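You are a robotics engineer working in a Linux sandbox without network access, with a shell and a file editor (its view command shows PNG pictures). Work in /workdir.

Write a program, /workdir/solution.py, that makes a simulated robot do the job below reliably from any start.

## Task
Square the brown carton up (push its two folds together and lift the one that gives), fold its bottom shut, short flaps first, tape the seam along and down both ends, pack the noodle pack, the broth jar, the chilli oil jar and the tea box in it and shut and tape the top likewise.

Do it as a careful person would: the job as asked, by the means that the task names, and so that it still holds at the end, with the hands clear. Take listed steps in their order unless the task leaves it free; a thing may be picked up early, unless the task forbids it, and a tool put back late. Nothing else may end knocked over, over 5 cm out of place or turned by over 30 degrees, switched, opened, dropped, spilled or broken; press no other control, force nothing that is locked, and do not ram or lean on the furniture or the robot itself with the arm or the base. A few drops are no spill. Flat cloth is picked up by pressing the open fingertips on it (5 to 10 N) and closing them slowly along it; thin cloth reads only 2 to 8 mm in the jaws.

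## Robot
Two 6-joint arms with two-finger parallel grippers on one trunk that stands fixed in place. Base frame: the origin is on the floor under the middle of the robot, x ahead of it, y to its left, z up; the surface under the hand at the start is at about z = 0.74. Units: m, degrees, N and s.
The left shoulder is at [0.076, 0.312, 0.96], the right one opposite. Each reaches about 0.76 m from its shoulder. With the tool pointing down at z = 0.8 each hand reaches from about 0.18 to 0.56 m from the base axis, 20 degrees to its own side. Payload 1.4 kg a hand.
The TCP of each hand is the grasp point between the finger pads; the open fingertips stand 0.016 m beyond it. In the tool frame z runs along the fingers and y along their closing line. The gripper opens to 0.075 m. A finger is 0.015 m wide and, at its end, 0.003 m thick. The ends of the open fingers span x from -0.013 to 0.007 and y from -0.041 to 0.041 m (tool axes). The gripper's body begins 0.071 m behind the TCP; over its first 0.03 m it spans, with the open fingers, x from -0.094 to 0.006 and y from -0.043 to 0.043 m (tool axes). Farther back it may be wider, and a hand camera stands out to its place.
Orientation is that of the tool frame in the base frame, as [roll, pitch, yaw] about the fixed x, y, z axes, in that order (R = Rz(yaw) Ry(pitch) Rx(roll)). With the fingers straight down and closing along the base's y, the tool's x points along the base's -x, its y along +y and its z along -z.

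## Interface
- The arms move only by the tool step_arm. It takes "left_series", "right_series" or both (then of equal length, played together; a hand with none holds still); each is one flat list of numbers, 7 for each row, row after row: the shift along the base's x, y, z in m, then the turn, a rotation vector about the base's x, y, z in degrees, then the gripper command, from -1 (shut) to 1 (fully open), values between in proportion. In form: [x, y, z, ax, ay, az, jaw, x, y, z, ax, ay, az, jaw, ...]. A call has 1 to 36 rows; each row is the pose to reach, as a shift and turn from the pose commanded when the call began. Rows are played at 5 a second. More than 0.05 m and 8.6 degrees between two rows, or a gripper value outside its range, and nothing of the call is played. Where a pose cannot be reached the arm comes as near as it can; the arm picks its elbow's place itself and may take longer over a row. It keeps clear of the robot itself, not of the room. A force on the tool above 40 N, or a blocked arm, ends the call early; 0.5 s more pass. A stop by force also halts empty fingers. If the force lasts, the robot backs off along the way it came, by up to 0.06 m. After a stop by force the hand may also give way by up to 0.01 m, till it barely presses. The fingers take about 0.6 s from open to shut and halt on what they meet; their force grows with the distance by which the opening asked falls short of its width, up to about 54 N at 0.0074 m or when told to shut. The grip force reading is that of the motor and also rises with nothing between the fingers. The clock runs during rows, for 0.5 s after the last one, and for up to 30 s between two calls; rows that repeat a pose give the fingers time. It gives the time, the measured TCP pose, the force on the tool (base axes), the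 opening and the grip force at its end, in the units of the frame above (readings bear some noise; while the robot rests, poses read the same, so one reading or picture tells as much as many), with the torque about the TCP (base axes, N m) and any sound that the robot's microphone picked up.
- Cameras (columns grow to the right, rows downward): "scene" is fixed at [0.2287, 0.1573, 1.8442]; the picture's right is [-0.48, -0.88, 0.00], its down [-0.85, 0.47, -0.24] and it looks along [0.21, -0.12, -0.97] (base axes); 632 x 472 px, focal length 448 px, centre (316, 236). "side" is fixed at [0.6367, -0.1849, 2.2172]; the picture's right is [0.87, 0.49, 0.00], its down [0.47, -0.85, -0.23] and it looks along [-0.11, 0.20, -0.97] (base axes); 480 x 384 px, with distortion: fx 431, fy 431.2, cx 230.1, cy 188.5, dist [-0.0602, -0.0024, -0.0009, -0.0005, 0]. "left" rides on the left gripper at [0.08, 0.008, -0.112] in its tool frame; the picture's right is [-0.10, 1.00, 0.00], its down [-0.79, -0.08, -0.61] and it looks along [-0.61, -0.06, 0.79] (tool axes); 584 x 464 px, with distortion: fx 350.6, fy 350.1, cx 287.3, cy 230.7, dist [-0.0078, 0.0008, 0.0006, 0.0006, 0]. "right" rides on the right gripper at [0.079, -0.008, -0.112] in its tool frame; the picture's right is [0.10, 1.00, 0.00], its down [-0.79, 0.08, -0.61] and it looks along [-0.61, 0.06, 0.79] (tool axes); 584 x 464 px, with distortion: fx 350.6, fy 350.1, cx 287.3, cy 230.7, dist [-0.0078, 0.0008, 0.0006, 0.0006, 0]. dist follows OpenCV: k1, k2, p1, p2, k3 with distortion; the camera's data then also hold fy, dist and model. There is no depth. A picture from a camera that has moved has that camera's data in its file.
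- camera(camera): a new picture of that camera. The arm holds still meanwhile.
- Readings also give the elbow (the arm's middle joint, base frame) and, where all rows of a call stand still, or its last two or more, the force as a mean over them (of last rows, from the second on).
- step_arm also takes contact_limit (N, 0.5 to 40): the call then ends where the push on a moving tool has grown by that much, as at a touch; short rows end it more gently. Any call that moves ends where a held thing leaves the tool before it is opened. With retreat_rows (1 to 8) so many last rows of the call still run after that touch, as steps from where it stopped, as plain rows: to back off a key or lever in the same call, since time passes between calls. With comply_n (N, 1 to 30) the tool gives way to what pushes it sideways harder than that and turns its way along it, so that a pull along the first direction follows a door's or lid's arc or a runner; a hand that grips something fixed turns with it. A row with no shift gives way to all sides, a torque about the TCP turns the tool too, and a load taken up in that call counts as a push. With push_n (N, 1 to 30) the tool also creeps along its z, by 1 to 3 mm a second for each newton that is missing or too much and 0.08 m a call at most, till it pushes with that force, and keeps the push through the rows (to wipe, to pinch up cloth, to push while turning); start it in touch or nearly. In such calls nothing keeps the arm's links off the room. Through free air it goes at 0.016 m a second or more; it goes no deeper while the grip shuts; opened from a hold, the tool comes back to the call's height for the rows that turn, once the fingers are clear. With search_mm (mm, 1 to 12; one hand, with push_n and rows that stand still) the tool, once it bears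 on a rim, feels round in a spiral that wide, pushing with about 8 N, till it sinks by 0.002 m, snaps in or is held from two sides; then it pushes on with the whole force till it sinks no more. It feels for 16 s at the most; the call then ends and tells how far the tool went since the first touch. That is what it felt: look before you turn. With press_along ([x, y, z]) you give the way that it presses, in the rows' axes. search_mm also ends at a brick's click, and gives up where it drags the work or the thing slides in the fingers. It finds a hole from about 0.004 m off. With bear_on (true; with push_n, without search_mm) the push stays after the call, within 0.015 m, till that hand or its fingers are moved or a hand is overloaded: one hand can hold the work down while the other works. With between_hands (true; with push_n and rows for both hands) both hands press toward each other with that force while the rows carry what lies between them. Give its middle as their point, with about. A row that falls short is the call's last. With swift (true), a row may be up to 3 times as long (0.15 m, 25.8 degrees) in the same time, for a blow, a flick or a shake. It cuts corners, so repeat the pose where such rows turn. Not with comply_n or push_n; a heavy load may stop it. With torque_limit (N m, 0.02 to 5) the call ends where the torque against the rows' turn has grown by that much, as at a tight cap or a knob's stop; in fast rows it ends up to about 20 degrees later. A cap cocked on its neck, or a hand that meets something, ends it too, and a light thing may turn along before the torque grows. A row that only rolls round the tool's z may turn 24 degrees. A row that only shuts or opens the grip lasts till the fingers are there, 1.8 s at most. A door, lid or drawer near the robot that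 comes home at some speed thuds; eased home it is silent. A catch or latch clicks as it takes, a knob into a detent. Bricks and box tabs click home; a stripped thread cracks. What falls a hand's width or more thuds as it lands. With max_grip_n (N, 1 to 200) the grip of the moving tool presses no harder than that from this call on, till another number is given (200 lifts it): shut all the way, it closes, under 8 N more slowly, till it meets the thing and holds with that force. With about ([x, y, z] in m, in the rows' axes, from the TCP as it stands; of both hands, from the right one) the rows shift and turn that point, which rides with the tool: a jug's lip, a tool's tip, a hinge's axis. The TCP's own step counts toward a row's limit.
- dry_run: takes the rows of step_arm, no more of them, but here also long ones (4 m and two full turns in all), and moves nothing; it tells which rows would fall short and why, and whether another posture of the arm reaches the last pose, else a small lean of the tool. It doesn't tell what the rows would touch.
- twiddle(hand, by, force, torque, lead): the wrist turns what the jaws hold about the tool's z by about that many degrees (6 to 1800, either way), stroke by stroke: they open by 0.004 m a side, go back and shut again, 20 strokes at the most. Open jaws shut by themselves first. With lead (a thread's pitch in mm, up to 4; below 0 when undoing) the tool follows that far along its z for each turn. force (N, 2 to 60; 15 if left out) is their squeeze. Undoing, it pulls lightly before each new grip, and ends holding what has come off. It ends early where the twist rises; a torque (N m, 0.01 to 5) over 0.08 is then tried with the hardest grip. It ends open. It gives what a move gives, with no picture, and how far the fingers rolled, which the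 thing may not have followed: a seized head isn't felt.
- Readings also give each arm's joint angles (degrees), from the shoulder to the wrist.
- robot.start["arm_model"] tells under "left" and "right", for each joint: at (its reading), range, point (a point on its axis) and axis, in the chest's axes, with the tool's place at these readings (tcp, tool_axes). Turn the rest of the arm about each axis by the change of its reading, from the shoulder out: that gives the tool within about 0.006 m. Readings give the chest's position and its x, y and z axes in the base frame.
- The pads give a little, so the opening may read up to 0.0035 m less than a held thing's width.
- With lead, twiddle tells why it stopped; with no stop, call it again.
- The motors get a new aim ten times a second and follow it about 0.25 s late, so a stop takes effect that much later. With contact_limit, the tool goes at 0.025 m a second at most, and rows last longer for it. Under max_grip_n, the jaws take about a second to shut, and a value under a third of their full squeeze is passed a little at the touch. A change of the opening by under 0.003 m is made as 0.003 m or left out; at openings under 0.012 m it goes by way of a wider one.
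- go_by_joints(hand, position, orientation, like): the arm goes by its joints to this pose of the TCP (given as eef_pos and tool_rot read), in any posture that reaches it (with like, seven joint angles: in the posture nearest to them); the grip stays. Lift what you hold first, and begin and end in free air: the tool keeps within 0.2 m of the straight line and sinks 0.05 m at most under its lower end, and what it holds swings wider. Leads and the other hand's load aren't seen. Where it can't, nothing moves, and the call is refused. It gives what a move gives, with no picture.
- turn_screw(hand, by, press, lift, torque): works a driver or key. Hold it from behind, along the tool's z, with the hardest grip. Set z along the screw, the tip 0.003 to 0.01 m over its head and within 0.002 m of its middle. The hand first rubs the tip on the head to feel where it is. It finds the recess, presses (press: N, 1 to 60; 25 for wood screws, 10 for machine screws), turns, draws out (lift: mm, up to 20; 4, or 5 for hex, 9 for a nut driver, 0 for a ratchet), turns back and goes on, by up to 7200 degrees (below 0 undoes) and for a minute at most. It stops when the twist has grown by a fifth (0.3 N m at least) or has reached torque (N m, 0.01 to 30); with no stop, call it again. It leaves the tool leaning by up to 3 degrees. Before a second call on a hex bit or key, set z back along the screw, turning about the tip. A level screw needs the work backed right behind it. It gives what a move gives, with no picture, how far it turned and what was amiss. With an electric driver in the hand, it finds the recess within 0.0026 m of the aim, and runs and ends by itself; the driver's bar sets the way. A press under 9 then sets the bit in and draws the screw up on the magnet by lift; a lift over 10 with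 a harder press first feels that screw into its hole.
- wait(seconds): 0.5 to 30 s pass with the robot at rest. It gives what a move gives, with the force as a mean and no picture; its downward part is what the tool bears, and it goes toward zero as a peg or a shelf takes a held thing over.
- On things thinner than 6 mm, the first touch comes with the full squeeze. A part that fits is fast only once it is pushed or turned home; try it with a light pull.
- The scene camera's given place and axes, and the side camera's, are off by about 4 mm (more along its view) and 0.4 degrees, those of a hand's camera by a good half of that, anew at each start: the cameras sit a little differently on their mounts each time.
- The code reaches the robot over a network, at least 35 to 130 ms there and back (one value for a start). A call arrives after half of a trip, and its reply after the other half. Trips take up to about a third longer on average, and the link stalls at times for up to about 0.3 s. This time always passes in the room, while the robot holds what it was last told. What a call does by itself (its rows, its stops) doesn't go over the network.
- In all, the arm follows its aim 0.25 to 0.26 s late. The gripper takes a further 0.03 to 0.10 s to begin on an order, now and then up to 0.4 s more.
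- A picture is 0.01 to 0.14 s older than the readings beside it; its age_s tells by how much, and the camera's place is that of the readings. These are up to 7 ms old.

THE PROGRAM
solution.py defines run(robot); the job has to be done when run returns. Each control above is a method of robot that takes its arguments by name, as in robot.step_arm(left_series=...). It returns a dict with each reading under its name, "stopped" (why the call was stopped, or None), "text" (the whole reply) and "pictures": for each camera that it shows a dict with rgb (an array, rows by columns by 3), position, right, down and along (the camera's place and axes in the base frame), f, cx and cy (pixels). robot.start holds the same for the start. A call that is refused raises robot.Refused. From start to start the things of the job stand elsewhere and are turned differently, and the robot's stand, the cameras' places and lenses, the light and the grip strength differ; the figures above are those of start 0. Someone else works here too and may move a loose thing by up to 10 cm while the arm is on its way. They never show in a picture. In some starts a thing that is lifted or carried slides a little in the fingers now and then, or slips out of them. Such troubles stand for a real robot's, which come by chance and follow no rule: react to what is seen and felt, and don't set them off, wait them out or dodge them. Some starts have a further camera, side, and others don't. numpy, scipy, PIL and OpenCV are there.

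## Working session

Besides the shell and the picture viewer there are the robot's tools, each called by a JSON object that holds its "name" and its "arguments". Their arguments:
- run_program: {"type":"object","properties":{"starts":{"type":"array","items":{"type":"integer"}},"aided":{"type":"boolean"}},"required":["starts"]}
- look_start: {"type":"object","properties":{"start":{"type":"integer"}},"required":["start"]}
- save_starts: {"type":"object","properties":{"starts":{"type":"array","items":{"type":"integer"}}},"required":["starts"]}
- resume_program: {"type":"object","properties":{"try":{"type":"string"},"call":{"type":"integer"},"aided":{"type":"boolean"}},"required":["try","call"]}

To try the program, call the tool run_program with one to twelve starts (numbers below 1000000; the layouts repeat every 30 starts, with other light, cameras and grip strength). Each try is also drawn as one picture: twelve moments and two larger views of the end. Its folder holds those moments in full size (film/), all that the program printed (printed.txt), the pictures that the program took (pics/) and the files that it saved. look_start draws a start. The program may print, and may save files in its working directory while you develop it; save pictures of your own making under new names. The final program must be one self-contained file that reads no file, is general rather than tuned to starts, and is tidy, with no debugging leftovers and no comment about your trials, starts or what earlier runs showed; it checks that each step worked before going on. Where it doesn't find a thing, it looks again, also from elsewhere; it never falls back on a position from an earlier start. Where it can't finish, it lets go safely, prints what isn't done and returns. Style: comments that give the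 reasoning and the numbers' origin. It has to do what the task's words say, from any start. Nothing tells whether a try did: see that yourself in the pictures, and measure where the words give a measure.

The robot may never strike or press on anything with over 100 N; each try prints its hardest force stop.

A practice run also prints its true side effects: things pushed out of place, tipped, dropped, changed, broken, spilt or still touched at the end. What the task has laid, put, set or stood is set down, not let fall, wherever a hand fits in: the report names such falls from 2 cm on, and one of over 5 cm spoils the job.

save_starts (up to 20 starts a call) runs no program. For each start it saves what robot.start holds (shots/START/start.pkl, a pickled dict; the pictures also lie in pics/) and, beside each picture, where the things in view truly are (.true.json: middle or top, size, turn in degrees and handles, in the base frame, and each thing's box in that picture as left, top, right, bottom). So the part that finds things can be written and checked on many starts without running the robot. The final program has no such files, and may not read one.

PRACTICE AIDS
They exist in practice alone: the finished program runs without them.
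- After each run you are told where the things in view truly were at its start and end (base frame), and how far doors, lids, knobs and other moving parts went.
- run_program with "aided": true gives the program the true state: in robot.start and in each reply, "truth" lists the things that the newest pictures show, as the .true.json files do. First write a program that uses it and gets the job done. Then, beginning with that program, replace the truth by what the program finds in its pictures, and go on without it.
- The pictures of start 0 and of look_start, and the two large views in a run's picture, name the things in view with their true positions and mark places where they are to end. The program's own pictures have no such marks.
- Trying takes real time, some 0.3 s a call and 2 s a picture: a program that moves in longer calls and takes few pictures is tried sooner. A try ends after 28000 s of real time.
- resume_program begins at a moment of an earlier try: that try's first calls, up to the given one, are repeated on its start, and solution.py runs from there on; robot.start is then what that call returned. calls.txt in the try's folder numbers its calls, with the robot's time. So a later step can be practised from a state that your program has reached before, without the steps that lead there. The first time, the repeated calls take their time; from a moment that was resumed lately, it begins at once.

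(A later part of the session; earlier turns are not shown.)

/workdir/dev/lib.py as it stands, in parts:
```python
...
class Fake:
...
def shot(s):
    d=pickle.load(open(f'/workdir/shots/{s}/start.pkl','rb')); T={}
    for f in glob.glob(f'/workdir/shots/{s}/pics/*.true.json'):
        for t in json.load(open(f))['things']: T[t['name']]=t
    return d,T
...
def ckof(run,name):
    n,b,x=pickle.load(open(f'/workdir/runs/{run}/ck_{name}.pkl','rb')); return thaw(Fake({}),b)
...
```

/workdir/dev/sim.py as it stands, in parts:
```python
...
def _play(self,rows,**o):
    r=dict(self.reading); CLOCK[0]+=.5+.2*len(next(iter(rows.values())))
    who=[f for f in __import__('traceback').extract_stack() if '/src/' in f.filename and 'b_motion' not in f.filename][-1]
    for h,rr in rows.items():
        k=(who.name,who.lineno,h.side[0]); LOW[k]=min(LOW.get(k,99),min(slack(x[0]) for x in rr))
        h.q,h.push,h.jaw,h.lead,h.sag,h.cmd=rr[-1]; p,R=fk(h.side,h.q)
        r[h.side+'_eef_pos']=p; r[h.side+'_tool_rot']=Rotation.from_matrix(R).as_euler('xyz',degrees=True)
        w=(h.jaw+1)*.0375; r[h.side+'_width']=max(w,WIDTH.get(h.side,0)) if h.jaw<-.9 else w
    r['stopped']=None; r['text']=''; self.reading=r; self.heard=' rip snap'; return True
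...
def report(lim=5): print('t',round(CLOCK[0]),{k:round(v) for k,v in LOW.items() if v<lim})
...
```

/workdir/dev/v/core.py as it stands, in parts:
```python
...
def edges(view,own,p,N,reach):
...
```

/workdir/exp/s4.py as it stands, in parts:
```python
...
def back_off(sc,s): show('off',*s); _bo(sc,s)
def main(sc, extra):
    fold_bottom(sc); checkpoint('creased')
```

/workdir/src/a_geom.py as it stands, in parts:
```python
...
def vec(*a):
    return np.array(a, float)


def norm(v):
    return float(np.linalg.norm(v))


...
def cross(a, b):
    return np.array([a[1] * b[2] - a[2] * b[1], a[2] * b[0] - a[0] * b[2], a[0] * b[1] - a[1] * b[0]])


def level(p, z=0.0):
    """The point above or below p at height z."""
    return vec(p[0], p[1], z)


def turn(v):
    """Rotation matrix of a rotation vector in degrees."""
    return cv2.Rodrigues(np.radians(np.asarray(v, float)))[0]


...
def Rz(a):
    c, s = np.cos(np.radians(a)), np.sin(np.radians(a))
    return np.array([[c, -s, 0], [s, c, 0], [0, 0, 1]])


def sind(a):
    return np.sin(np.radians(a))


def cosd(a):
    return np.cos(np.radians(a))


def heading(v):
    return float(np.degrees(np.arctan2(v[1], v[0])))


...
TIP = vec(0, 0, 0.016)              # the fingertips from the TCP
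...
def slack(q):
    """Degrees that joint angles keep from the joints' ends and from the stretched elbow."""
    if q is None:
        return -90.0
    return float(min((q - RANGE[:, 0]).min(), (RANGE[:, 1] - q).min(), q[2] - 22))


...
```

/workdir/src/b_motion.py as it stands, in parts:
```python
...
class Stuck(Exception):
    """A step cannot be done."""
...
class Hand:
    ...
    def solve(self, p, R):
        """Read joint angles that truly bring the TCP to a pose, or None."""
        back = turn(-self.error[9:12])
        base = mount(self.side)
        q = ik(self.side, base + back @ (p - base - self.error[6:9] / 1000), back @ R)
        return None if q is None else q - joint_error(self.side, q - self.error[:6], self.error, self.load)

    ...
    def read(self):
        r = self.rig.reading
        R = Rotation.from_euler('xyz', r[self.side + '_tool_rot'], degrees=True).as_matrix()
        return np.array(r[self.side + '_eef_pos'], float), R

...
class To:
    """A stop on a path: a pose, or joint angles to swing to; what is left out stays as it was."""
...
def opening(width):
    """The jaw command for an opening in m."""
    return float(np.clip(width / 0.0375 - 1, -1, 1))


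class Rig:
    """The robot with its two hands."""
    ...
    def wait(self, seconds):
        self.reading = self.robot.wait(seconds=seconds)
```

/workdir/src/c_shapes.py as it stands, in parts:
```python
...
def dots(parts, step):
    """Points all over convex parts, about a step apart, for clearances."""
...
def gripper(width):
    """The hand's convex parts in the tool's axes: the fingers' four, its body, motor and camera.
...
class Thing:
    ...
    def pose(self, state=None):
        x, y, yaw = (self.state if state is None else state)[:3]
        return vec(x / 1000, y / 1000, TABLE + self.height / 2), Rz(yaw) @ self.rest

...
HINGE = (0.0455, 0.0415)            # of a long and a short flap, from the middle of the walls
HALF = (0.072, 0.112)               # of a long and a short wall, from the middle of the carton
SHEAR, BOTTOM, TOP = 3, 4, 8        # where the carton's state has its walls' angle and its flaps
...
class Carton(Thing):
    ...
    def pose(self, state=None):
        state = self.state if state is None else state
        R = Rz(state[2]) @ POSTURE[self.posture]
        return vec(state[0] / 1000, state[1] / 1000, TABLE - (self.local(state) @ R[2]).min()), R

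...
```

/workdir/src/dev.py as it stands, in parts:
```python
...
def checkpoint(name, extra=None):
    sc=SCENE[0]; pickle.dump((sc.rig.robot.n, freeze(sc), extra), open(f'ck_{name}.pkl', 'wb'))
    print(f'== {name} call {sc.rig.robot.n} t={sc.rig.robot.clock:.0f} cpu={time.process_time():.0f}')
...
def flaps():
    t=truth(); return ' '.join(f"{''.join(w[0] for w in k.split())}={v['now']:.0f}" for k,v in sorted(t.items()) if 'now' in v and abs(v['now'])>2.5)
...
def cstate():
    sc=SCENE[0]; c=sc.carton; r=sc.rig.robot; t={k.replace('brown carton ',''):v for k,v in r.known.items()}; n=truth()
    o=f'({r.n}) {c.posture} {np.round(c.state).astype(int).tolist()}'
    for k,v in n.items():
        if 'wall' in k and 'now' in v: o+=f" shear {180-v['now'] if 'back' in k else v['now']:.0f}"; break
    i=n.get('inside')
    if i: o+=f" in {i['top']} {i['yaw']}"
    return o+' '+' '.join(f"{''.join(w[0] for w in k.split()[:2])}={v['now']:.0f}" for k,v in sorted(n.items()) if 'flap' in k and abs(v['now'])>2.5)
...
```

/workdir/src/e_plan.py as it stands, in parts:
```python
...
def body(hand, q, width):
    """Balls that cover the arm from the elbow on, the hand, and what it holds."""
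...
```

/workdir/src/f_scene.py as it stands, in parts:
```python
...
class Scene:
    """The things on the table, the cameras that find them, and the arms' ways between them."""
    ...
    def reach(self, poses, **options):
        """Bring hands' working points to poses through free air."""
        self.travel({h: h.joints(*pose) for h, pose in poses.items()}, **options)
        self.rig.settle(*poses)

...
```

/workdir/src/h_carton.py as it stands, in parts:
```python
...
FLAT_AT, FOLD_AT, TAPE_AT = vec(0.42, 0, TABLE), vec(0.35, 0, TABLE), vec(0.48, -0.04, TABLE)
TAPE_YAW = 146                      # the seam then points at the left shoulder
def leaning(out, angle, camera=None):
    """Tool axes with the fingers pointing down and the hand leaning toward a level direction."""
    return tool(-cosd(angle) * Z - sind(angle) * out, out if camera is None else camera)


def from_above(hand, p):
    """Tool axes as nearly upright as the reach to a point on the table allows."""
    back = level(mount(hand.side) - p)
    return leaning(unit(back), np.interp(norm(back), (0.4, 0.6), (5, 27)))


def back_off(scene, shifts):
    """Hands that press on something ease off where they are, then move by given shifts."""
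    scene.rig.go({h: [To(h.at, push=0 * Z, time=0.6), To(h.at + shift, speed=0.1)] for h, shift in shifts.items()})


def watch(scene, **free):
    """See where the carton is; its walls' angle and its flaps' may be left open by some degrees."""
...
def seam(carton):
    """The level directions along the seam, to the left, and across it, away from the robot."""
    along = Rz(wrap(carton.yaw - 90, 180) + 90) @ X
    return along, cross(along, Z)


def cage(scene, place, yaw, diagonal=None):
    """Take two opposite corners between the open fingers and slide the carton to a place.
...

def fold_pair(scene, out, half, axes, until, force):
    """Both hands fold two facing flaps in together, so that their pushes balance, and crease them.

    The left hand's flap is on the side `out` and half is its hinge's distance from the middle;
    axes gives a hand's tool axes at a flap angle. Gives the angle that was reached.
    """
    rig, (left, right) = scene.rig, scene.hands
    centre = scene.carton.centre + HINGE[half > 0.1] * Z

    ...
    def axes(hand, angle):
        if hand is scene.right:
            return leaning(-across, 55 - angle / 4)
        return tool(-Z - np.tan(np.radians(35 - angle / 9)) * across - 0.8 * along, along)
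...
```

```bash
cd /workdir; cat > dev/strad2.py <<'E'
exec(open('/workdir/dev/lib.py').read())
d,T=shot(0); sc=Scene(Fake(d)); L,R=sc.hands
# frame: x=l (across), y=s (along), z above short hinge plane; long hinge at (.072,.004)
def ori(psi,tau,rho): return leaning(Rz(psi)@Y,tau)@Rz(rho)
def evalp(Rt,A,w,poses):
    sB=1 if Rt[:,1]@vec(1,0,1)>0 else 0; sg=2*sB-1
    p=A-Rt@vec(.007,-sg*(w/2+.003),.016)
    G=gripper(w)
    PB=dots(G[2*sB:2*sB+2],.003)@Rt.T+p; PA=dots(G[2*(1-sB):2*(1-sB)+2],.003)@Rt.T+p; PH=dots(G[4:],.006)@Rt.T+p
    def far(P):
        m=(abs(P[:,1])<.107); r=np.hypot(.072-P[:,0],P[:,2]-.004); m&=(r<.07)&(P[:,2]>-.01); th=np.degrees(np.arctan2(.072-P[:,0],P[:,2]-.004)); return th[m],r[m],P[m]
    th,r,P=far(np.vstack([PB,PH]))
    o=f'B th {th.max()+2:3.0f} r {r[th.argmax()]*1e3:2.0f} s {P[th.argmax(),1]*1e3:3.0f}' if len(th) else 'B none            '
    th,r,P=far(PA); o+=f' | A th>={th.min():3.0f}' if len(th) else ' | A free   '
    P=np.vstack([PA,PB,PH]); m=(abs(P[:,1])<.107)&(P[:,2]<.074); o+=f' near {1e3*(P[m,0].min()+.07):3.0f}'
    m=(abs(P[:,1]-.112)<.004)&(abs(P[:,0])<.074); o+=f' wall {1e3*P[m,2].min() if m.any() else 99:3.0f}'
    o+=f' table {1e3*(P[:,2].min()+.089):3.0f} slack'
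    for C,h in poses:
        F=Rz(h-90); o+=f' {slack(L.solve(C+F@p,F@Rt)):3.0f}'
    q=L.solve(poses[0][0]+p,Rt)
    return o+(f' {np.round(q).astype(int)}' if q is not None else '')
poses=[(vec(.35,0,.829),90),(vec(.35,-.03,.829),90),(vec(.35,0,.829),105),(vec(.38,0,.829),120),(vec(.48,-.04,.829),146)]
for psi,tau in ((0,55),(15,55),(15,65)):
    print(psi,tau)
    for rho,w in ((35,.075),(50,.075),(65,.065),(80,.06),(90,.055),(90,.04),(100,.03)):
        print(' ',rho,w,evalp(ori(psi,tau,rho),vec(.035,.09,.002),w,poses))
E
OMP_NUM_THREADS=1 python3 dev/strad2.py
```

```text
0 55
  35 0.075 B th  -4 r 69 s  63 | A th>= 51 near  44 wall  10 table  91 slack  20  27  37  30  43 [ 17  20 120  17  38 -98]
  50 0.075 B th  10 r 70 s  54 | A th>= 62 near  50 wall   9 table  91 slack   7  13  30  27  43 [  17   18  124   15   38 -111]
  65 0.065 B th  29 r 69 s  54 | A th>= 69 near  59 wall  10 table  91 slack  -9  -1  16  23  42 [  17   15  130   12   38 -127]
  80 0.06 B th  44 r 69 s  52 | A th>= 71 near  63 wall   8 table  91 slack -24 -17   1  19  40 [  17   14  134    9   38 -142]
  90 0.055 B th  50 r 68 s  57 | A th>= 71 near  48 wall   9 table  91 slack -36 -27  -9  10  34 [  16   15  136    7   38 -154]
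  90 0.04 B th  62 r 66 s  65 | A th>= 71 near  34 wall   8 table  91 slack -37 -29 -10  10  35 [  15   16  137    7   38 -155]
  100 0.03 B th  73 r 66 s  73 | A th>= 71 near  27 wall   2 table  88 slack -49 -40 -21  -1  25 [  14   18  138    6   37 -167]
15 55
  35 0.075 B th  -8 r 70 s  75 | A th>= 53 near  38 wall  13 table  91 slack  42  45  29  25  45 [ 19  14 132  -5  47 -76]
  50 0.075 B th   3 r 69 s  63 | A th>= 59 near   7 wall  10 table  91 slack  29  34  26  24  46 [ 20  11 136  -7  48 -89]
  65 0.065 B th  24 r 69 s  58 | A th>= 70 near  -3 wall  10 table  91 slack  15  20  22  21  47 [  21   10  141  -11   49 -103]
  80 0.06 B th  38 r 68 s  54 | A th>= 72 near  11 wall  10 table  91 slack   1   6  18  18  46 [  22    9  146  -15   49 -117]
  90 0.055 B th  49 r 70 s  55 | A th>= 73 near  42 wall   9 table  91 slack -10  -4  10  16  45 [  22    9  148  -18   49 -128]
  90 0.04 B th  59 r 70 s  66 | A th>= 73 near  -4 wall   9 table  91 slack -10  -5  10  15  44 [  21   10  149  -20   48 -128]
  100 0.03 B th  71 r 61 s  67 | A th>= 73 near -11 wall   4 table  88 slack -22 -16  -0  12  38 [  20   12  151  -23   48 -140]
15 65
  35 0.075 B th  -7 r 70 s  86 | A th>= 56 near  35 wall   8 table  76 slack  36  37  20  16  35 [ 15  16 139 -22  38 -72]
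  50 0.075 B th   3 r 70 s  73 | A th>= 65 near  17 wall   6 table  91 slack  32  33  17  14  37 [ 16  13 143 -25  39 -85]
  65 0.065 B th  22 r 69 s  67 | A th>= 72 near  26 wall   6 table  91 slack  19  25  13  12  38 [ 17  13 148 -30  40 -99]
  80 0.06 B th  36 r 69 s  61 | A th>= 77 near  43 wall   5 table  91 slack   5  10  10  10  38 [  18   14  152  -36   40 -113]
  90 0.055 B th  45 r 69 s  62 | A th>= 78 near  39 wall   5 table  91 slack  -5   1   8   9  38 [  18   15  154  -40   40 -123]
  90 0.04 B th  57 r 69 s  71 | A th>= 78 near   1 wall   4 table  91 slack  -6   0   7   8  37 [  17   17  155  -41   40 -124]
  100 0.03 B th  70 r 69 s  75 | A th>= 79 near -14 wall  -1 table  77 slack -17 -11   3   7  34 [  16   21  156  -45   39 -135]
```

```bash
cd /workdir; cat src/e_plan.py | sed -n 1,125p; cat old/tl.py; sed -n 1,200p old/t11.py
```

```text
# ---------------------------------------------------------------- keeping clear


class Solid:
    """A convex obstacle."""

    def __init__(self, corners):
        self.planes = np.unique(np.round(ConvexHull(corners).equations, 6), axis=0)
        self.low, self.high = corners.min(0), corners.max(0)

    def gap(self, points, radii):
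        return float(((points @ self.planes[:, :3].T + self.planes[:, 3]).max(1) - radii).min())


# The robot's own stand, pole and shoulders, which it refuses to come near.
STAND = [Solid(part) for part in (block((-0.3, 0.17), (-0.45, 0.45), (0.6, 0.865)), drum(-0.04, 0, (0.8, 2), 0.09),
                                  drum(0.06, 0.3, (0.8, 1.02), 0.13), drum(0.06, -0.3, (0.8, 1.02), 0.13))]
HAND_DOTS = {}


def body(hand, q, width):
    """Balls that cover the arm from the elbow on, the hand, and what it holds."""
    step = int(round(width / 0.005))
    if step not in HAND_DOTS:
        HAND_DOTS[step] = dots(gripper(step * 0.005), 0.02)
    points = HAND_DOTS[step]
    if hand.held:
        points = np.vstack([points, placed([hand.held.dots], *hand.held.grip)[0]])
    p, R = hand.pose(q)
    centres, radii = limbs(hand.side, q + hand.error[:6])
    return np.vstack([centres[6:], p + points @ R.T]), np.r_[radii[6:], np.zeros(len(points))]


class Room:
    """What one arm has to keep clear of."""

    # From things and from the other arm; and from the table enough to pass over a packet or a
    # jar, in case someone has moved one.
    MARGIN = vec(0.02, 0.05, 0.085)

    def __init__(self, hand, parts, other, sides, back):
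        # Beyond the things stands the leaflet, leaning back, and there may be walls at the sides.
        bounds = [np.vstack([block((back, 1.5), (-1, 1), (TABLE,)), block((back + 0.12, 1.5), (-1, 1), (1.04,))]),
                  block((-1, 2), (-2, sides[0]), (0, 2)), block((-1, 2), (sides[1], 2), (0, 2))]
        self.hand, self.solids = hand, STAND + [Solid(p) for p in bounds + parts]
        self.margin = self.MARGIN if not hand.held else vec(0.02, 0.05, 0.03)       # a load goes low
        self.other = None if other is None else body(other, other.q, other.width)

    def gaps(self, q, width):
        """Clearances from things, from the other arm and from the table, up to 0.1 m."""
        points, radii = body(self.hand, q, width)
        low, high = points.min(0) - 0.1, points.max(0) + 0.1
        things = min([0.1] + [s.gap(points, radii) for s in self.solids
                              if (s.low < high).all() and (s.high > low).all()])
        arm = 0.1
        if self.other and abs(np.median(self.other[0][:, 1]) - np.median(points[:, 1])) < 0.6:
            arm = (cdist(points[::2], self.other[0][::2]) - radii[::2, None] - self.other[1][::2]).min()
        return vec(things, min(arm, 0.1), min((points[:, 2] - radii).min() - TABLE, 0.1))

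    def clear(self, route, width, care):
        """Whether swinging through a list of joint angles keeps a share of the margins.

        The ends may be nearer than that to something, if the route leads away from it.
        """
        legs = [np.linspace(a, b, int(stride(a, b) / 0.025) + 2)[1:] for a, b in zip(route, route[1:])]
        steps = np.vstack([route[0], *legs])
        gone = np.r_[0, np.cumsum([stride(a, b) for a, b in zip(steps, steps[1:])])]
        first, last = self.gaps(route[0], width), self.gaps(route[-1], width)
        for k in sorted(range(1, len(steps) - 1), key=lambda k: k % 4):
            need = np.minimum.reduce([care * self.margin, first + 0.1 * care * gone[k],
                                      last + 0.1 * care * (gone[-1] - gone[k])])
            if (self.gaps(steps[k], width) < need - 0.004).any():
                return False
        return True

    def route(self, start, goal, width):
        """The shortest clear route by way of poses above, behind or beside its ends, or None."""
        hand = self.hand

        def ways_out(q):
            p, R = hand.pose(q)
            shifts = [0.06 * Z, 0.13 * Z, 0.22 * Z, -0.07 * R[:, 2], 0.1 * (Z - R[:, 2]),
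                      0.08 * (Z + hand.sign * Y), 0.08 * (Z - X), 0.16 * Z + 0.1 * (hand.sign * Y - X)]
            found = [hand.solve(p + shift, R) for shift in shifts]
            # Where the tool cannot keep its direction, the shoulder alone lifts it.
            found += [q - vec(0, 15, 0, 0, 0, 0), q - vec(0, 25, 10, 0, 0, 0)]
            return [[]] + [[w] for w in found if slack(w) > 3]
        routes = [[start] + out + middle + into + [goal] for out in ways_out(start)
                  for middle in ([], [resting(hand)]) for into in ways_out(goal)]
        routes.sort(key=lambda r: sum(stride(a, b) + 0.03 for a, b in zip(r, r[1:])))
        return next((r[1:] for care in (1, 0.5) for r in routes if self.clear(r, width, care)), None)


def stride(a, b):
    """About how far the hand goes between two sets of joint angles (each with its lever in m)."""
    return norm(np.radians(b - a) * vec(0.4, 0.4, 0.35, 0.25, 0.18, 0.12))


def resting(hand):
    """Joint angles with the hand raised and aside, out of the cameras' way."""
    return ik(hand.side, vec(0.3, 0.39 * hand.sign, 1.03), Rz(20 * hand.sign) @ Ry(-10) @ DOWN)


def viewpoints(room, target, distances, count, rng):
    """Joint angles, clear of everything, from which the hand's camera sees a point from above."""
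    hand, found = room.hand, []
    # The fingers leave the view free from 4 to 37 degrees off their own direction.
    sight = tool(vec(-sind(22), 0, cosd(22)), X)
    for _ in range(60 * count):
        ray = unit(np.r_[rng.normal(size=2) * 0.6, -1])
        R = tool(ray, rng.normal(size=3)) @ sight.T
        q = hand.solve(target - rng.uniform(*distances) * ray - R @ vec(0.08, 0, -0.112), R)
        if ray[2] < -0.6 and slack(q) > 8 and (room.gaps(q, hand.width) >= Room.MARGIN + 0.01).all():
            found.append(q)
            if len(found) == count:
                break
    return found


ROLLER=vec(.141,-.05,0); GRIP=vec(-.05,-.0174,.004)
def lean(out,lam,cam=None,extra=0*Z):
    return tool(-Z-np.tan(np.radians(lam))*out-extra,out if cam is None else cam)
def gun_axes(d,phi):
    gx=-Z*cosd(phi)-d*sind(phi); gz=np.cross(Z,d); return np.column_stack([gx,np.cross(gz,gx),gz])
def gun(rig):
    g=T_(rig)['red tape gun']; return np.array(g['centre']),g['yaw'],g['tilt']
def ang(rig):
    t=truth(rig,None); return ' '.join(f"{''.join(w[0] for w in k.split())}={v['now']:.0f}" for k,v in sorted(t.items()) if 'now' in v and ('bottom' in k and 'left' not in k and 'right' not in k))
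def box(rig):
    t=truth(rig,None); i=t.get('inside'); b=t.get('brown carton')
    return f"box {i and i['top']} {i and i['yaw']} tilt {b and b['tilt']} {ang(rig)}"
def gunerr(rig,T):
    R=rig.right; p,A=R.tcp; G=A@T.T; c=p-G@GRIP; t=truth(rig,None).get('red tape gun')
    return '' if t is None else f"gun err {np.round((np.array(t['centre'])-c)*1000).astype(int)} yaw {t['yaw']} vs {heading(G[:,0]):.0f} tilt {t['tilt']} vs {np.degrees(np.arccos(G[2,2])):.0f}"
def main(rig, extra):
    L,R=rig.left,rig.right; C,d,T=extra; n=np.cross(d,Z); ez=.007; C0=C; C=C+.013*n
    P=lambda s,z:C+s*d+z*Z
    def rep(tag='',full=False):
        a=R.at-C; f=R.force; t=rig.reading['text']; print(f"{tag}{a@d*1e3:.0f},{a@n*1e3:.0f},{a[2]*1e3:.0f} F{f@d:.1f},{f[2]:.1f}"+' R'*t.count(' rip')+' SNAP'*('snap' in t),end='\n' if full else '|')
    rip=lambda:' rip' in rig.reading['text']
    R.go(To(P(-.15,-.048))); rig.settle(R); rig.picture('left')
    for F in (1,2,3,4,5):
        R.go(To(P(-.141+.0014*F,-.048),push=F*d,speed=.03),rest=.6); rep('wall ')
        if rip(): break
    F+=.5; s0=(R.at-C)@d
    for z in (-.028,-.008): R.go(To(P(s0,z),push=F*d,speed=.03),rest=0); rep()
    s0=(R.at-C)@d
    while z<.025:
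        z+=.005; R.go(To(P(s0,z),speed=.03),rest=0); rep()
        if (R.at-C)@d>s0+.003: break
    p=R.at; p-=n*((p-C)@n)
    R.go(To(p,push=4*d-3*Z,time=.4),rest=.2); rep('n ')
    R.go(To(p,push=0*Z,time=.4),To(p+.009*Z-.002*d,time=.4),To(p+.009*Z+.014*d,time=.6),To(p+.004*Z+.014*d,push=-6*Z+d),rest=.2); rep('land ',1)
    if R.at[2]<C[2]: return
    s=(R.at-C)@d; z=.0145
    R.go(To(P(s+.012,z),speed=.03),rest=0); rep('t ')
    p=R.aim; R.go(To(p,push=0*Z),To(p+.008*Z,time=.4),To(p+.008*Z+.028*d,speed=.03),To(p+.028*d,push=-7*Z),rest=.2); rep('jump ')
    rig.picture('left')
    B=C0+.05*n; RL=lean(n,40,d,.7*d)
    L.go(To(push=0*Z),To(L.aim+.03*Z,speed=.05),To(B+.03*Z,RL,jaw=-1),To(B+.002*Z,speed=.04),To(push=-18*Z),rest=.2); print(box(rig))
    for s in np.arange(-.03,.1,.03):
        phi=np.interp(s,(-.06,.09),(3,62)); R.go(To(P(s,z+phi*.00013),gun_axes(d,phi)@T,speed=.04),rest=0); rep('t ')
    rep('',1); checkpoint(rig,'top',(C,d,T))
    z0=R.at[2]-C[2]
    while s<.15:
        s+=.006; R.go(To(P(s,z0),push=-5*Z,speed=.03),rest=0); rep('e ')
        if R.at[2]-C[2]<z0-.005: break
    s1=.125; R.go(To(R.at,push=0*Z,time=.4),To(P(s1+.006,z0-.022)),To(P(s1-.008,z0-.022),push=-5*d),rest=.2); rep('under ',1)
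    s1=(R.at-C)@d
    for z in (-.045,-.07): R.go(To(P(s1,z0+z),speed=.03),rest=0); rep('d ')
    for phi in (50,44,38,32):
        R.go(To(R=gun_axes(d,phi)@T,spin=20),rest=.2); rep(f'phi{phi} ')
        if 'snap' in rig.reading['text']: break
    R.go(To(push=0*Z),To(R.at+.03*d,speed=.03),To(R.at+.03*d+.1*Z),To(vec(.42,-.3,.97),gun_axes(Rz(-20)@d,50)@T)); rep('off',1)
    L.go(To(push=0*Z),To(L.aim+.05*Z+.03*d))
    s,p,Rt=lookat('left',vec(.40,.06,1.14),C-.03*d); L.go(To(p+Rt@TIP,Rt,jaw=1,by_joints=True)); rig.picture('left'); rig.picture('scene'); print(box(rig))
    checkpoint(rig,'cut',(C0,d,T))
QUIET[:]=['out of reach']
```

```bash
cd /workdir; cat src/g_handle.py
```

```text
# ---------------------------------------------------------------- picking and placing

# The gun in its own axes: the roller, its centre of weight, and the handle just behind the roll.
ROLLER, GUN_WEIGHT, HANDLE = vec(0.141, -0.05, 0), vec(0.012, -0.005, 0.005), vec(-0.05, -0.0174, 0.004)


def compose(a, b):
    return a[0] + a[1] @ b[0], a[1] @ b[1]


def inverse(a):
    return -a[1].T @ a[0], a[1].T


class Grasp:
    """A pose of the TCP in a thing's axes, with the width between the jaws there."""

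    def __init__(self, p, R, width, spare=0.03):
        self.pose, self.width, self.open = (p, R), width, min(0.075, width + spare)


def grasps(thing):
    """The ways to take a thing by two of its sides, the steepest first."""
    if thing.name == 'tape gun':
        return [Grasp(HANDLE - back * X, tool(Ry(-tilt) @ -Z, side * X), 0.022) for back in (0, 0.025)
                for tilt in (10, 15, 25, 35, 42) for side in (-1, 1)]
    found = []
    for tilt in sorted(range(-165, 181, 15), key=abs) + [22, -22, 38, -38, 52, -52]:
        fingers = Ry(-tilt) @ -Z
        # The TCP goes 18 mm in from where the fingers' line enters the thing.
        depth = (thing.size / 2 / np.maximum(abs(fingers), 1e-6)).min() - 0.018
        found += [Grasp(-depth * fingers, tool(fingers, side * cross(fingers, Y)), thing.size[1]) for side in (1, -1)]
    # At the end of its reach the hand lies so flat that only a grip near the top keeps the camera up.
    edge = vec(-0.008 if not thing.period else 0.018 - thing.size[0] / 2, 0, thing.size[2] / 2 - 0.01)
    return found + [Grasp(edge, tool(Ry(-tilt) @ -Z, -X), thing.size[1]) for tilt in (45, 50, 55, 59, 62)]


def alike(thing, pose, askew=(0,)):
    """The poses in which a thing looks the same as in a given one, or is askew by some degrees."""
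    return [(pose[0], Rz(b) @ pose[1] @ Rz(a)) for a in np.arange(0, 360, thing.period or 10) for b in askew]


def ease(room, pose, grasp, touching=False):
    """Degrees of slack with which a hand takes a thing at a pose, comes and goes; 0 if it cannot."""
    p, R = compose(pose, grasp.pose)
    if R[2, 2] > -0.4 or abs(R[2, 1]) > 0.3:
        return 0
    joints = []
    for there in (p, p - 0.05 * R[:, 2], p + 0.03 * Z):
        joints.append(room.hand.solve(there, R))
        if slack(joints[-1]) < (4 if there is p else -4):
            return 0
    if not touching and any((room.gaps(q, grasp.open) < (0.008, 0.03, 0.005)).any() for q in joints[:2]):
        return 0
    return slack(joints[0])


def easiest(room, poses, grasp):
    return max(((ease(room, pose, grasp), pose) for pose in poses), key=lambda e: e[0])


def places(scene, thing, side, avoid=()):
    """Free upright poses on one side of the table, within the bounds that the stand leaves."""
    solids = [Solid(p) for p in scene.parts(thing)]
    for x, y in itertools.product(np.arange(0.28, 0.68, 0.02), side * np.arange(0.2, 0.5, 0.02)):
        for yaw in np.arange(0, thing.period or 1, 10):
            pose = vec(x, y, TABLE + thing.size[2] / 2), Rz(yaw)
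            points = placed([thing.dots], *pose)[0]
            low, high = points.min(0), points.max(0)
            if (low[0] > 0.245 and high[0] < 0.69 and low[1] > scene.sides[0] + 0.01 and high[1] < scene.sides[1] - 0.01
                    and all(s.gap(points, 0) > 0.003 for s in avoid)
                    and all(s.gap(points, 0) > 0.03 for s in solids if (s.low < high + 0.03).all() and (s.high > low - 0.03).all())):
                yield pose


def beyond(thing):
    """The leaflet is at least this far, if a hand keeps to the robot's side of a thing."""
    return max(0.66, np.vstack(thing.parts())[:, 0].max() + 0.03)


def plan_move(scene, hand, thing, goals):
    """For the first of some goals that can be reached: the pose taken, the grasp, the pose left."""
    room, starts = scene.room(hand, thing, back=beyond(thing)), []
    # Where no square grip is in reach, the shutting jaws turn a packet toward themselves.
    for askew in [(0,)] + [(-a, a) for a in (10, 20, 28) if thing.period in (90, 180)]:
        starts = starts or [(grasp, pose) for grasp in grasps(thing)
                            for merit, pose in [easiest(room, alike(thing, thing.pose(), askew), grasp)] if merit]
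    for goal in goals if starts else ():
        for grasp, start in starts:
            merit, end = easiest(room, alike(thing, goal), grasp)
            if merit:
                return start, grasp, end
    return None


def plan_staging(scene, hand, thing, wanted, near, area):
    """A move to a place outside an area and near a point, where the thing can be taken as wanted."""
    room = scene.room(hand, thing)
    spots = sorted(places(scene, thing, hand.sign, area), key=lambda pose: norm(pose[0][:2] - near))
    return plan_move(scene, hand, thing, (spot for spot in spots if not wanted
                                          or any(easiest(room, alike(thing, spot), g)[0] > 12 for g in wanted)))


def pick(scene, hand, thing, pose, grasp):
    """Take a thing and lift it; False if it has to be planned anew, because it was not there."""
    hand.point = TCP
    p, R = compose(pose, grasp.pose)
    scene.reach({hand: (p - 0.05 * R[:, 2], R)}, jaw=opening(0.075 if thing.size[1] < 0.06 else grasp.open),
                back=beyond(thing))
    # A last look from close by tells where it is against the fingers, and whether it was moved.
    before, yaw = thing.centre, thing.yaw
    fit = scene.follow(thing, [scene.shoot(scene.cameras[hand.side], thing)], thing.spread)
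    if fit.good:
        thing.state = fit.state
    else:
        scene.locate(thing)
    turned = wrap(thing.yaw - yaw, thing.period) if thing.period else 0
    if norm(thing.centre - before) > 0.015 or abs(turned) > 10:
        return False
    pose = thing.centre, Rz(turned) @ pose[1]
    p, R = compose(pose, grasp.pose)
    hand.go(To(p - 0.04 * R[:, 2], R, jaw=opening(grasp.open)), To(p, speed=0.08))
    scene.rig.settle(hand)
    # The gun needs the hardest grip against its overhang; packets and jars need little.
    hand.go(To(jaw=-1, time=1.0), rest=0.4, max_grip_n=200 if thing is scene.gun else 12)
    if not grasp.width - 0.012 < hand.width < grasp.width + 0.005:
        hand.go(To(jaw=opening(grasp.open), time=0.8), To(p - 0.05 * R[:, 2]))
        return False
    # Shutting centres the thing between the jaws.
    centre, axes = compose(inverse(hand.tcp), pose)
    nominal = inverse(grasp.pose)
    thing.grip = vec(centre[0], nominal[0][1], centre[2]), nominal[1]
    hand.held = thing
    hand.load = thing.weight, compose(thing.grip, (GUN_WEIGHT if thing is scene.gun else TCP, np.eye(3)))[0]
    hand.go(To(p + 0.03 * Z, speed=0.06))
    if not hand.holds:
        raise Slipped
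    return True


def forget_load(hand):
    if hand.held:
        hand.held.grip = None
    hand.held, hand.load = None, (0.0, TCP)


def release(scene, hand, pose, width):
    """Set down what the hand holds, just below it, and open the jaws to a width."""
    thing, (p, R) = hand.held, compose(pose, inverse(hand.held.grip))
    hand.go(To(p + 0.006 * Z, R, speed=0.06), To(p, push=-1.5 * Z, speed=0.03), rest=0.4)
    if not hand.holds:
        raise Slipped
    thing.rest = np.eye(3)
    thing.put(pose[0], heading(pose[1][:, 0]))
    forget_load(hand)
    hand.go(To(hand.at, push=0 * Z, time=0.4), To(jaw=opening(width), time=0.6), rest=0.4)


def put_down(scene, hand, pose, grasp, back=0.66):
    hand.point = TCP
    p, R = compose(pose, inverse(hand.held.grip))
    scene.reach({hand: (p + 0.03 * Z, R)}, back=back)
    release(scene, hand, pose, grasp.open)
    hand.go(To(p - 0.05 * R[:, 2] + 0.01 * Z, speed=0.1))


def retrying(scene, hand, thing, step):
    """Repeat a step with a thing until it says that it is done; find the thing anew after a mishap."""
    for _ in range(8):
        try:
            if step():
                return
        except (Slipped, Lost):
            forget_load(hand)
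            hand.point = TCP
            hand.go(To(hand.aim + 0.03 * Z, push=0 * Z, jaw=1))
            scene.rest(hand)
            scene.find([thing], [scene.shoot(c) for c in scene.fixed + [scene.cameras[hand.side]]], [hand])
    raise Stuck(f'the {thing.name} cannot be handled')


def carry_out(scene, hand, thing, plan):
    start, grasp, end = plan
    if not pick(scene, hand, thing, start, grasp):
        return False
    put_down(scene, hand, end, grasp, back=max(0.66, placed([thing.dots], *end)[0][:, 0].max() + 0.03))
    return True


def plan_pick(scene, hand, thing, wanted):
    room = scene.room(hand, thing, back=beyond(thing))
    return next(((pose, grasp) for grasp in wanted
                 for merit, pose in [easiest(room, alike(thing, thing.pose()), grasp)] if merit), None)


def take(scene, hand, thing, wanted, near, area=()):
    """Get a thing into the hand in a wanted grasp, setting it down near a point first if need be."""
    plan = plan_pick(scene, hand, thing, wanted)
    if plan:
        return pick(scene, hand, thing, *plan)
    plan = plan_staging(scene, hand, thing, wanted, near, area)
    if not plan:
        raise Stuck(f'the {thing.name} is out of reach')
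    carry_out(scene, hand, thing, plan)
    return False


def hand_for(scene, thing):
    """The packets stand on the left, the jars and the gun on the right."""
    return scene.left if thing.period in (90, 180) else scene.right


def work_area(scene):
    """Where carton and hands will go: squared and turned over, swung round, taped, and pulled in."""
    carton, heights = scene.carton, (0.6, 0.9)
    area = [block((0.18, 0.56), (-0.365, 0.365), heights), drum(*FLAT_AT[:2], heights, 0.47),
            drum(0.6, -0.125, heights, 0.2), drum(*TAPE_AT[:2], heights, 0.34)]
    if carton.state[SHEAR] < 20:
        corners = np.vstack(carton.parts()) - carton.centre
        area.append(np.vstack([level(c, z) + 1.1 * corners for c in (carton.centre, FLAT_AT) for z in heights]))
    return [Solid(part) for part in area]


def packing_grasps(thing):
    """From above and shallow, so that the hand fits into the carton; packets with a lean for reach."""
    return [Grasp((thing.size[2] / 2 - 0.005) * Z, tool(Ry(-tilt) @ -Z, -X), thing.size[1])
            for tilt in {0: (0, 4), 90: (5, 10), 180: (10, 15)}[thing.period]]


def plan_aside(scene, thing, area):
    hand = hand_for(scene, thing)
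    if thing is scene.gun:
        return plan_staging(scene, hand, thing, [], vec(0.42, -0.45), area)
    # Best is a place near the robot, from which it can later be taken from straight above.
    near = vec(0.3, 0.45 * hand.sign)
    return (plan_staging(scene, hand, thing, packing_grasps(thing), near, area)
            or plan_staging(scene, hand, thing, [], near, area))


def clear_away(scene):
    """Move the things that stand where the carton will be worked on to the sides."""
    area = work_area(scene)

    def in_the_way(thing):
        return any(s.gap(placed([thing.dots], *thing.pose())[0], 0) < -0.008 for s in area)
    for _ in range(12):
        things = sorted(filter(in_the_way, scene.goods), key=lambda t: t.centre[0])
        things = [scene.gun] * in_the_way(scene.gun) + things
        if not things:
            return
        thing = next((t for t in things if plan_aside(scene, t, area)), None)
        if not thing:
            raise Stuck(f'there is no room for the {things[0].name}')

        def step():
            plan = plan_aside(scene, thing, area)
            return not plan or carry_out(scene, hand_for(scene, thing), thing, plan)
        retrying(scene, hand_for(scene, thing), thing, step)
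    raise Stuck('the table cannot be cleared')
```

```bash
cd /workdir; python3 - <<'E'
s=open('src/h_carton.py').read()
i=s.index('def fold_pair')
open('src/h_carton.py','w').write(s[:i].rstrip()+'\n\n\n')
open('src/i_fold.py','w').write('''# ---------------------------------------------------------------- folding


class Lid:
    """The upper end of the standing carton, where it was last seen."""

    def __init__(self, carton):
        self.carton = carton
        self.along, self.across = seam(carton)
        self.middle = carton.centre + HINGE[1] * Z

    def at(self, along, across, up):
        """A place by its distances from the middle of the shut short flaps."""
        return self.middle + along * self.along + across * self.across + up * Z

    def flap(self, out):
        """Where the carton's state has the angle of the flap on one side."""
        sides = np.array([-Z, X, Z, -X]) @ self.carton.pose()[1].T
        return (BOTTOM if self.carton.posture == 'bottom up' else TOP) + int((sides @ out).argmax())

    def angles(self, out):
        """The angles of the flap on one side and of the one that faces it."""
        return self.carton.state[[self.flap(out), self.flap(-out)]]

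    def expect(self, angle, *sides):
        self.carton.state[[self.flap(out) for out in sides]] = angle

    def look(self, scene):
        """See the carton and the angles of these flaps anew."""
        watch(scene, **{'bottom' if self.carton.posture == 'bottom up' else 'top': 12})
        return Lid(self.carton)


def crease(scene, hinges, axes, until, force):
    """Hands fold flaps in up to an angle, hold them till the creases have crept, and let go.

    Each hand has the middle of its hinge's place and the level way out from the carton; axes
    gives its tool's axes at a flap angle. The force is what it takes to start a flap.
    """
    rig = scene.rig

    def arc(hand, angle, gap=0.005):
        # The tips run 56 mm from the hinges, on the flaps' outer faces.
        hinge, out = hinges[hand]
        return hinge + turn(angle * cross(out, Z)) @ (0.056 * Z + gap * out)
    for hand in hinges:
        hand.point = TIP
    scene.reach({h: (arc(h, 0, 0.035), axes(h, 0)) for h in hinges}, jaw=opening(0.04))
    rig.go({h: [To(arc(h, 0, 0.01), speed=0.06)] for h in hinges})
    now, push = 0, {h: -force * (out * cosd(10) + Z * sind(10)) for h, (_, out) in hinges.items()}
    for _ in range(16):
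        # Each step starts from the force that the last one took, so the soft arms do not lag.
        goal = min(now + 14, until)
        if not rig.go({h: [To(arc(h, goal), axes(h, goal), push=push[h], speed=0.04)] for h in hinges}):
            break
        inward, up = np.mean([((hinge - h.at) @ out, h.at[2] - hinge[2]) for h, (hinge, out) in hinges.items()], 0)
        radius = np.hypot(inward, up)
        now = np.degrees(np.arctan2(inward, up) + np.arctan(0.005 / radius))
        for h, (_, out) in hinges.items():
            f = turn(10 * cross(out, Z)) @ h.force
            push[h] = f * min(1, 14 / norm(f))
        if now > until - 5 or radius < 0.035:
            rig.wait(10)
            break
    rig.go({h: [To(arc(h, a), axes(h, a), push=0 * Z, speed=0.05) for a in np.linspace(goal - 15, 0.4 * goal, 4)]
            + [To(arc(h, 0.4 * goal) + 0.03 * Z + 0.07 * out)] for h, (_, out) in hinges.items()})


def fold_shorts(scene):
    """Both hands fold the short flaps together, so that their pushes balance."""
    carton = scene.carton
    for _ in range(4):
        lid = Lid(carton)
        if min(lid.angles(lid.along)) > 45:
            return
        if abs(carton.state[SHEAR] - 90) > 6 or norm(level(carton.centre - FOLD_AT)) > 0.03 or abs(heading(lid.along) - 90) > 12:
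            cage(scene, FOLD_AT, 90, 1 if carton.state[SHEAR] > 90 else -1)
            carton.state[SHEAR] = 90
            watch(scene, shear=10)
            lid = Lid(carton)
        crease(scene, {h: (lid.at(h.sign * HALF[1], 0, 0), h.sign * lid.along) for h in scene.hands},
               lambda h, angle: leaning(h.sign * lid.along, 50 - angle / 4.5), 105, 3)
        carton.state[SHEAR] = 90    # the flaps between the walls keep them square from now on
        lid.expect(62, lid.along, -lid.along)
        lid.look(scene)
    raise Stuck('the short flaps do not stay folded')


def latch(scene, lid):
    """Fold the far long flap over the short ones, and end with the left hand pressing on it.

    The short flaps spring back to about 60 degrees, and a long flap would jam on their edges.
    So the right hand holds one down. The left one holds the other, and the carton with it, under
    one finger, and rolls about that till its second finger has pushed the long flap over.
    """
    rig, (left, right) = scene.rig, scene.hands
    left.point, right.point = vec(0.007, -0.03, TIP[2]), TIP

    def step(roll, width, across, along=0.087, up=-0.005, **how):
        R = leaning(lid.along, 55) @ Rz(roll)
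        return To(lid.at(along, across, up) + (width / 2 - 0.027) * R[:, 1], R, jaw=opening(width), spin=25, **how)
    first, hold = step(28, 0.075, 0.035), lid.at(-0.07, -0.027, -0.005)
    rig.go({right: [To(jaw=-1)], left: [To(jaw=1)]}, rest=0.4)
    scene.reach({left: (first.p + 0.03 * lid.along + 0.05 * Z, first.R), right: (hold + 0.055 * Z, from_above(right, hold))})
    rig.go({left: [To(first.p + 0.02 * Z, speed=0.06), To(first.p, push=-13 * Z, time=1.2)],
            right: [To(hold + 0.02 * Z, speed=0.06), To(hold, push=-6 * Z, time=1.2)]}, rest=0.4)
    show('pressed'); print(cstate())
    for roll, width, across, press in ((45, 0.075, 0.035, 13), (58, 0.07, 0.035, 14), (70, 0.065, 0.035, 15), (80, 0.06, 0.035, 16),
                                       (88, 0.05, 0.033, 17), (88, 0.04, 0.03, 18), (70, 0.04, 0.012, 18), (45, 0.048, -0.008, 18),
                                       (22, 0.055, -0.02, 18), (3, 0.055, -0.022, 18)):
        left.go(step(roll, width, across, push=level(left.force) - press * Z, speed=0.03))
        show(f'roll {roll}', left); print(cstate())
    left.go(step(-12, 0.055, -0.022, up=0.012, push=-14 * Z), To(lid.at(0.05, 0.033, 0.002) - 0.03 * lid.across, leaning(lid.along, 50), jaw=-1, push=-18 * Z, speed=0.03))
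    show('clamp'); print(cstate())
    back_off(scene, {right: 0.09 * Z})


def fold_longs(scene):
    left, right = scene.hands
    lid = Lid(scene.carton)
    latch(scene, lid)
    lid.expect(90, lid.across, lid.along, -lid.along)
    checkpoint('latched')
    crease(scene, {right: (lid.at(-0.035, -HALF[0], 0.004), -lid.across)}, lambda h, angle: leaning(-lid.across, 55 - angle / 5), 92, 5)
    back_off(scene, {left: 0.06 * Z + 0.05 * (lid.along + lid.across)})
    lid.expect(53, lid.across, -lid.across)
    lid.look(scene)


''')
open('exp/s5.py','w').write('''def main(sc, extra):
    fold_shorts(sc); cage(sc,TAPE_AT,TAPE_YAW+4); Lid(sc.carton).look(sc); checkpoint('shorts')
    fold_longs(sc); checkpoint('longs')
''')
E
cat > dev/t7.py <<'E'
exec(open('/workdir/dev/sim.py').read())
show=lambda *a:None; cstate=lambda:''; checkpoint=lambda *a:None
sc=ckof('055_start22','stood'); print(sc.carton.state)
_go=Rig.go
def go(self,paths,**k):
    r=_go(self,paths,**k); a,b=[body(h,h.q,h.width) for h in self.hands]
    g=(cdist(a[0],b[0])-a[1][:,None]-b[1]).min()
    if g<.05: print('arms',round(g*1000),[f.name+str(f.lineno) for f in __import__('traceback').extract_stack() if '/src/' in f.filename][-2:])
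    return r
Rig.go=go
exec(open('/workdir/exp/'+sys.argv[1]).read())
main(sc,None); report(12)
E
OMP_NUM_THREADS=1 python3 dev/t7.py s5.py | grep -v '^$'
```

```text
[362.196  21.831 -90.539  72.83   -0.803  -0.151   1.518   1.106   0.      0.      0.      0.   ]
arms 48 ['fold_shorts81', 'crease54']
arms 27 ['fold_shorts81', 'crease54']
arms 13 ['fold_shorts81', 'crease54']
arms 9 ['fold_shorts81', 'crease54']
arms 43 ['fold_longs124', 'crease54']
arms 31 ['fold_longs124', 'crease54']
arms 23 ['fold_longs124', 'crease54']
arms 22 ['fold_longs124', 'crease54']
arms 22 ['fold_longs124', 'crease54']
t 111 {('travel', 61, 'l'): 8, ('travel', 61, 'r'): 2, ('cage', 184, 'l'): 10, ('cage', 184, 'r'): 12, ('back_off', 21, 'r'): 2, ('latch', 105, 'r'): 11}
```

```bash
cd /workdir; sed -i 's|50 - angle / 4.5|50 - angle / 7|; s|lid.at(-0.035, -HALF|lid.at(-0.045, -HALF|; s|leaning(lid.along, 50), jaw=-1|leaning(lid.along, 55), jaw=-1|' src/i_fold.py; OMP_NUM_THREADS=1 python3 dev/t7.py s5.py | grep -v '^$'; ./mk s5.py 055 stood
```

```text
[362.196  21.831 -90.539  72.83   -0.803  -0.151   1.518   1.106   0.      0.      0.      0.   ]
arms 43 ['fold_shorts81', 'crease54']
arms 41 ['fold_shorts81', 'crease54']
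arms 49 ['fold_longs124', 'crease54']
arms 43 ['fold_longs124', 'crease54']
arms 42 ['fold_longs124', 'crease54']
arms 42 ['fold_longs124', 'crease54']
t 111 {('travel', 61, 'l'): 8, ('travel', 61, 'r'): 2, ('cage', 184, 'l'): 10, ('cage', 184, 'r'): 12, ('back_off', 21, 'r'): 2, ('latch', 105, 'r'): 11}
resume 055_start22 184
```

{"name": "resume_program", "arguments": {"try": "runs/055_start22", "call": 184, "aided": true}}

```text
start 22: the program ran to its end; ended at 526 s after 91 calls; force stops 0; side effects: kit carton back is still touched; kit carton back bottom is still touched; kit carton left bottom is still touched; picture: runs/058_start22/film.png
truly, at the start (base frame, m): noodle pack middle [0.42, 0.301, 0.761], turned -169.0 degrees; brown carton inside top [0.432, 0.059, 0.813], turned 147.0 degrees; broth jar middle [0.491, -0.178, 0.773], turned -169.0 degrees; chilli oil jar middle [0.578, -0.185, 0.769], turned 158.0 degrees; tea box middle [0.46, 0.21, 0.77], turned 11.0 degrees; brown carton back bottom flap middle [0.338, 0.17, 0.751], turned to 0.0 degrees (shut 90.0, open 0.0); brown carton back wall middle [0.293, 0.102, 0.751], turned to 178.0 degrees (shut 90.0, open 0.0); brown carton front bottom flap middle [0.455, 0.094, 0.742], turned to 0.0 degrees (shut 90.0, open 0.0); brown carton back top flap middle [0.249, 0.034, 0.751], turned to 0.0 degrees (shut 90.0, open 0.0); brown carton left bottom flap middle [0.486, 0.068, 0.748], turned to 0.0 degrees (shut 90.0, open 0.0); brown carton left wall middle [0.444, 0.004, 0.748], turned to 2.0 degrees (shut 90.0, open 0.0); brown carton front top flap middle [0.366, -0.043, 0.742], turned to 0.0 degrees (shut 90.0, open 0.0); brown carton left top flap middle [0.401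, -0.061, 0.748], turned to 0.0 degrees (shut 90.0, open 0.0); red tape gun middle [0.502, -0.317, 0.769], turned -10.0 degrees; carton leaflet middle [0.772, 0.116, 0.873], turned -101.0 degrees
truly, at the end (base frame, m): brown carton middle [0.531, 0.037, 1.076], turned -17.0 degrees; noodle pack middle [0.293, 0.45, 0.761], turned -91.0 degrees; brown carton inside top [0.482, 0.094, 1.043], turned -17.0 degrees; broth jar middle [0.297, -0.392, 0.773], turned -119.0 degrees; chilli oil jar middle [0.609, -0.352, 0.769], turned 139.0 degrees; tea box middle [0.375, 0.459, 0.77], turned 90.0 degrees; brown carton left bottom flap middle [0.442, 0.088, 1.115], turned to 123.7 degrees (shut 90.0, open 0.0); brown carton left wall middle [0.422, 0.071, 1.141], turned to 88.2 degrees (shut 90.0, open 0.0); brown carton back wall middle [0.411, 0.075, 1.007], turned to 91.8 degrees (shut 90.0, open 0.0); brown carton back bottom flap middle [0.436, 0.152, 1.008], turned to 2.6 degrees (shut 90.0, open 0.0); brown carton left top flap middle [0.399, -0.003, 1.14], turned to 0.4 degrees (shut 90.0, open 0.0); brown carton back top flap middle [0.387, -0.003, 1.007], turned to 0.2 degrees (shut 90.0, open 0.0); brown carton front bottom flap middle [0.554, 0.115, 1.076], turned to 1.5 degrees (shut 90.0, open 0.0); brown carton right bottom flap middle [0.523, 0.102, 0.969], turned to 61.0 degrees (shut 90.0, open 0.0); brown carton front top flap middle [0.507, -0.04, 1.076], turned to 0.2 degrees (shut 90.0, open 0.0); brown carton right wall middle [0.519, 0.041, 0.942], turned to 88.2 degrees (shut 90.0, open 0.0)
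truly, parts that move: brown carton back bottom flap turns from 90 (shut) to 0 (open) degrees: 0 at the start, -1.1 to 57.8 on the way, 2.6 at the end; brown carton back wall turns from 90 (shut) to 0 (open) degrees: 178 at the start, 81.4 to 178 on the way, 91.8 at the end; brown carton front bottom flap turns from 90 (shut) to 0 (open) degrees: 0 at the start, -1 to 7.8 on the way, 1.5 at the end; brown carton back top flap turns from 90 (shut) to 0 (open) degrees: 0 at the start, -3.5 to 1.7 on the way, 0.2 at the end; brown carton left bottom flap turns from 90 (shut) to 0 (open) degrees: 0 at the start, 0 to 129.5 on the way, 123.7 at the end; brown carton left wall turns from 90 (shut) to 0 (open) degrees: 2 at the start, 2 to 98.6 on the way, 88.2 at the end; brown carton front top flap turns from 90 (shut) to 0 (open) degrees: 0 at the start, -0.1 to 8.1 on the way, 0.2 at the end; brown carton left top flap turns from 90 (shut) to 0 (open) degrees: 0 at the start, 0 to 0.5 on the way, 0.4 at the end
76, -0.047, 0.896] -34.0 bb=48 ft=7 lb=104 rb=101
  (229) STOP stopped in row 7 (left hand): the held thing left the tool; the commanded pose is now the measured one
(229) roll 88 |l [0.439 0.038 0.888] e[0 0 0] F[0. 0. 0.]
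(229) bottom up [488, -37, -39, 90, 0, 67, 2, 75, 0, 0, 0, 0] shear 90 in [0.478, -0.045, 0.896] -35.0 bb=58 ft=3 lb=105 rb=101
  (230) STOP stopped in row 7 (left hand): the arm was blocked (hand on something outside); the commanded pose is now the measured one
(230) roll 70 |l [0.435 0.035 0.889] e[0 0 0] F[0. 0. 0.]
(230) bottom up [488, -37, -39, 90, 0, 67, 2, 75, 0, 0, 0, 0] shear 88 in [0.476, -0.046, 0.896] -34.0 bb=44 ft=4 lb=106 rb=100
  (231) STOP stopped in row 7 (left hand): the arm was blocked (hand on something outside); the commanded pose is now the measured one
(231) roll 45 |l [0.42  0.021 0.886] e[0 0 0] F[0. 0. 0.]
(231) bottom up [488, -37, -39, 90, 0, 67, 2, 75, 0, 0, 0, 0] shear 87 in [0.465, -0.055, 0.896] -29.0 bb=31 lb=116 rb=100
  (232) STOP stopped in row 7 (left hand): the arm was blocked (hand on something outside); the commanded pose is now the measured one
(232) roll 22 |l [0.417 0.019 0.885] e[0 0 0] F[0. 0. 0.]
(232) bottom up [488, -37, -39, 90, 0, 67, 2, 75, 0, 0, 0, 0] shear 87 in [0.461, -0.057, 0.896] -27.0 bb=31 bt=-4 lb=120 rb=100
  (233) STOP stopped in row 7 (left hand): the arm was blocked (hand on something outside); the commanded pose is now the measured one
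(233) roll 3 |l [0.415 0.019 0.882] e[0 0 0] F[0. 0. 0.]
(233) bottom up [488, -37, -39, 90, 0, 67, 2, 75, 0, 0, 0, 0] shear 87 in [0.461, -0.057, 0.896] -27.0 bb=21 bt=-3 lb=123 rb=100
  (234) STOP stopped in row 14 (left hand): the arm was blocked; the commanded pose is now the measured one
(234) clamp |l [0.434 0.001 0.881] e[0 0 0] F[0. 0. 0.] w0.0238 |r [ 0.511 -0.113  0.891] e[-15 -11  -1] F[ 3.1  2.  -7.7]
(234) bottom up [488, -37, -39, 90, 0, 67, 2, 75, 0, 0, 0, 0] shear 87 in [0.486, -0.068, 0.896] -32.0 bb=16 lb=130 rb=96
== latched call 235 t=472 cpu=2
(275)   File "solution.py", line 2056, in watch
    f=_w(sc,**k); print(cstate(),f'sup {f.support:.2f} n{f.count} d{np.round(f.doubt[:4],1)}'); return f
  File "solution.py", line 1668, in watch
    return scene.locate(scene.carton, spread, hands)
           ~~~~~~~~~~~~^^^^^^^^^^^^^^^^^^^^^^^^^^^^^
  File "solution.py", line 1291, in locate
    raise Lost(f'the {thing.name} is not to be seen')
<run_path>.Lost: the carton is not to be seen

slack 208l:-1 218r:-90 234r:-6 235r:2
```

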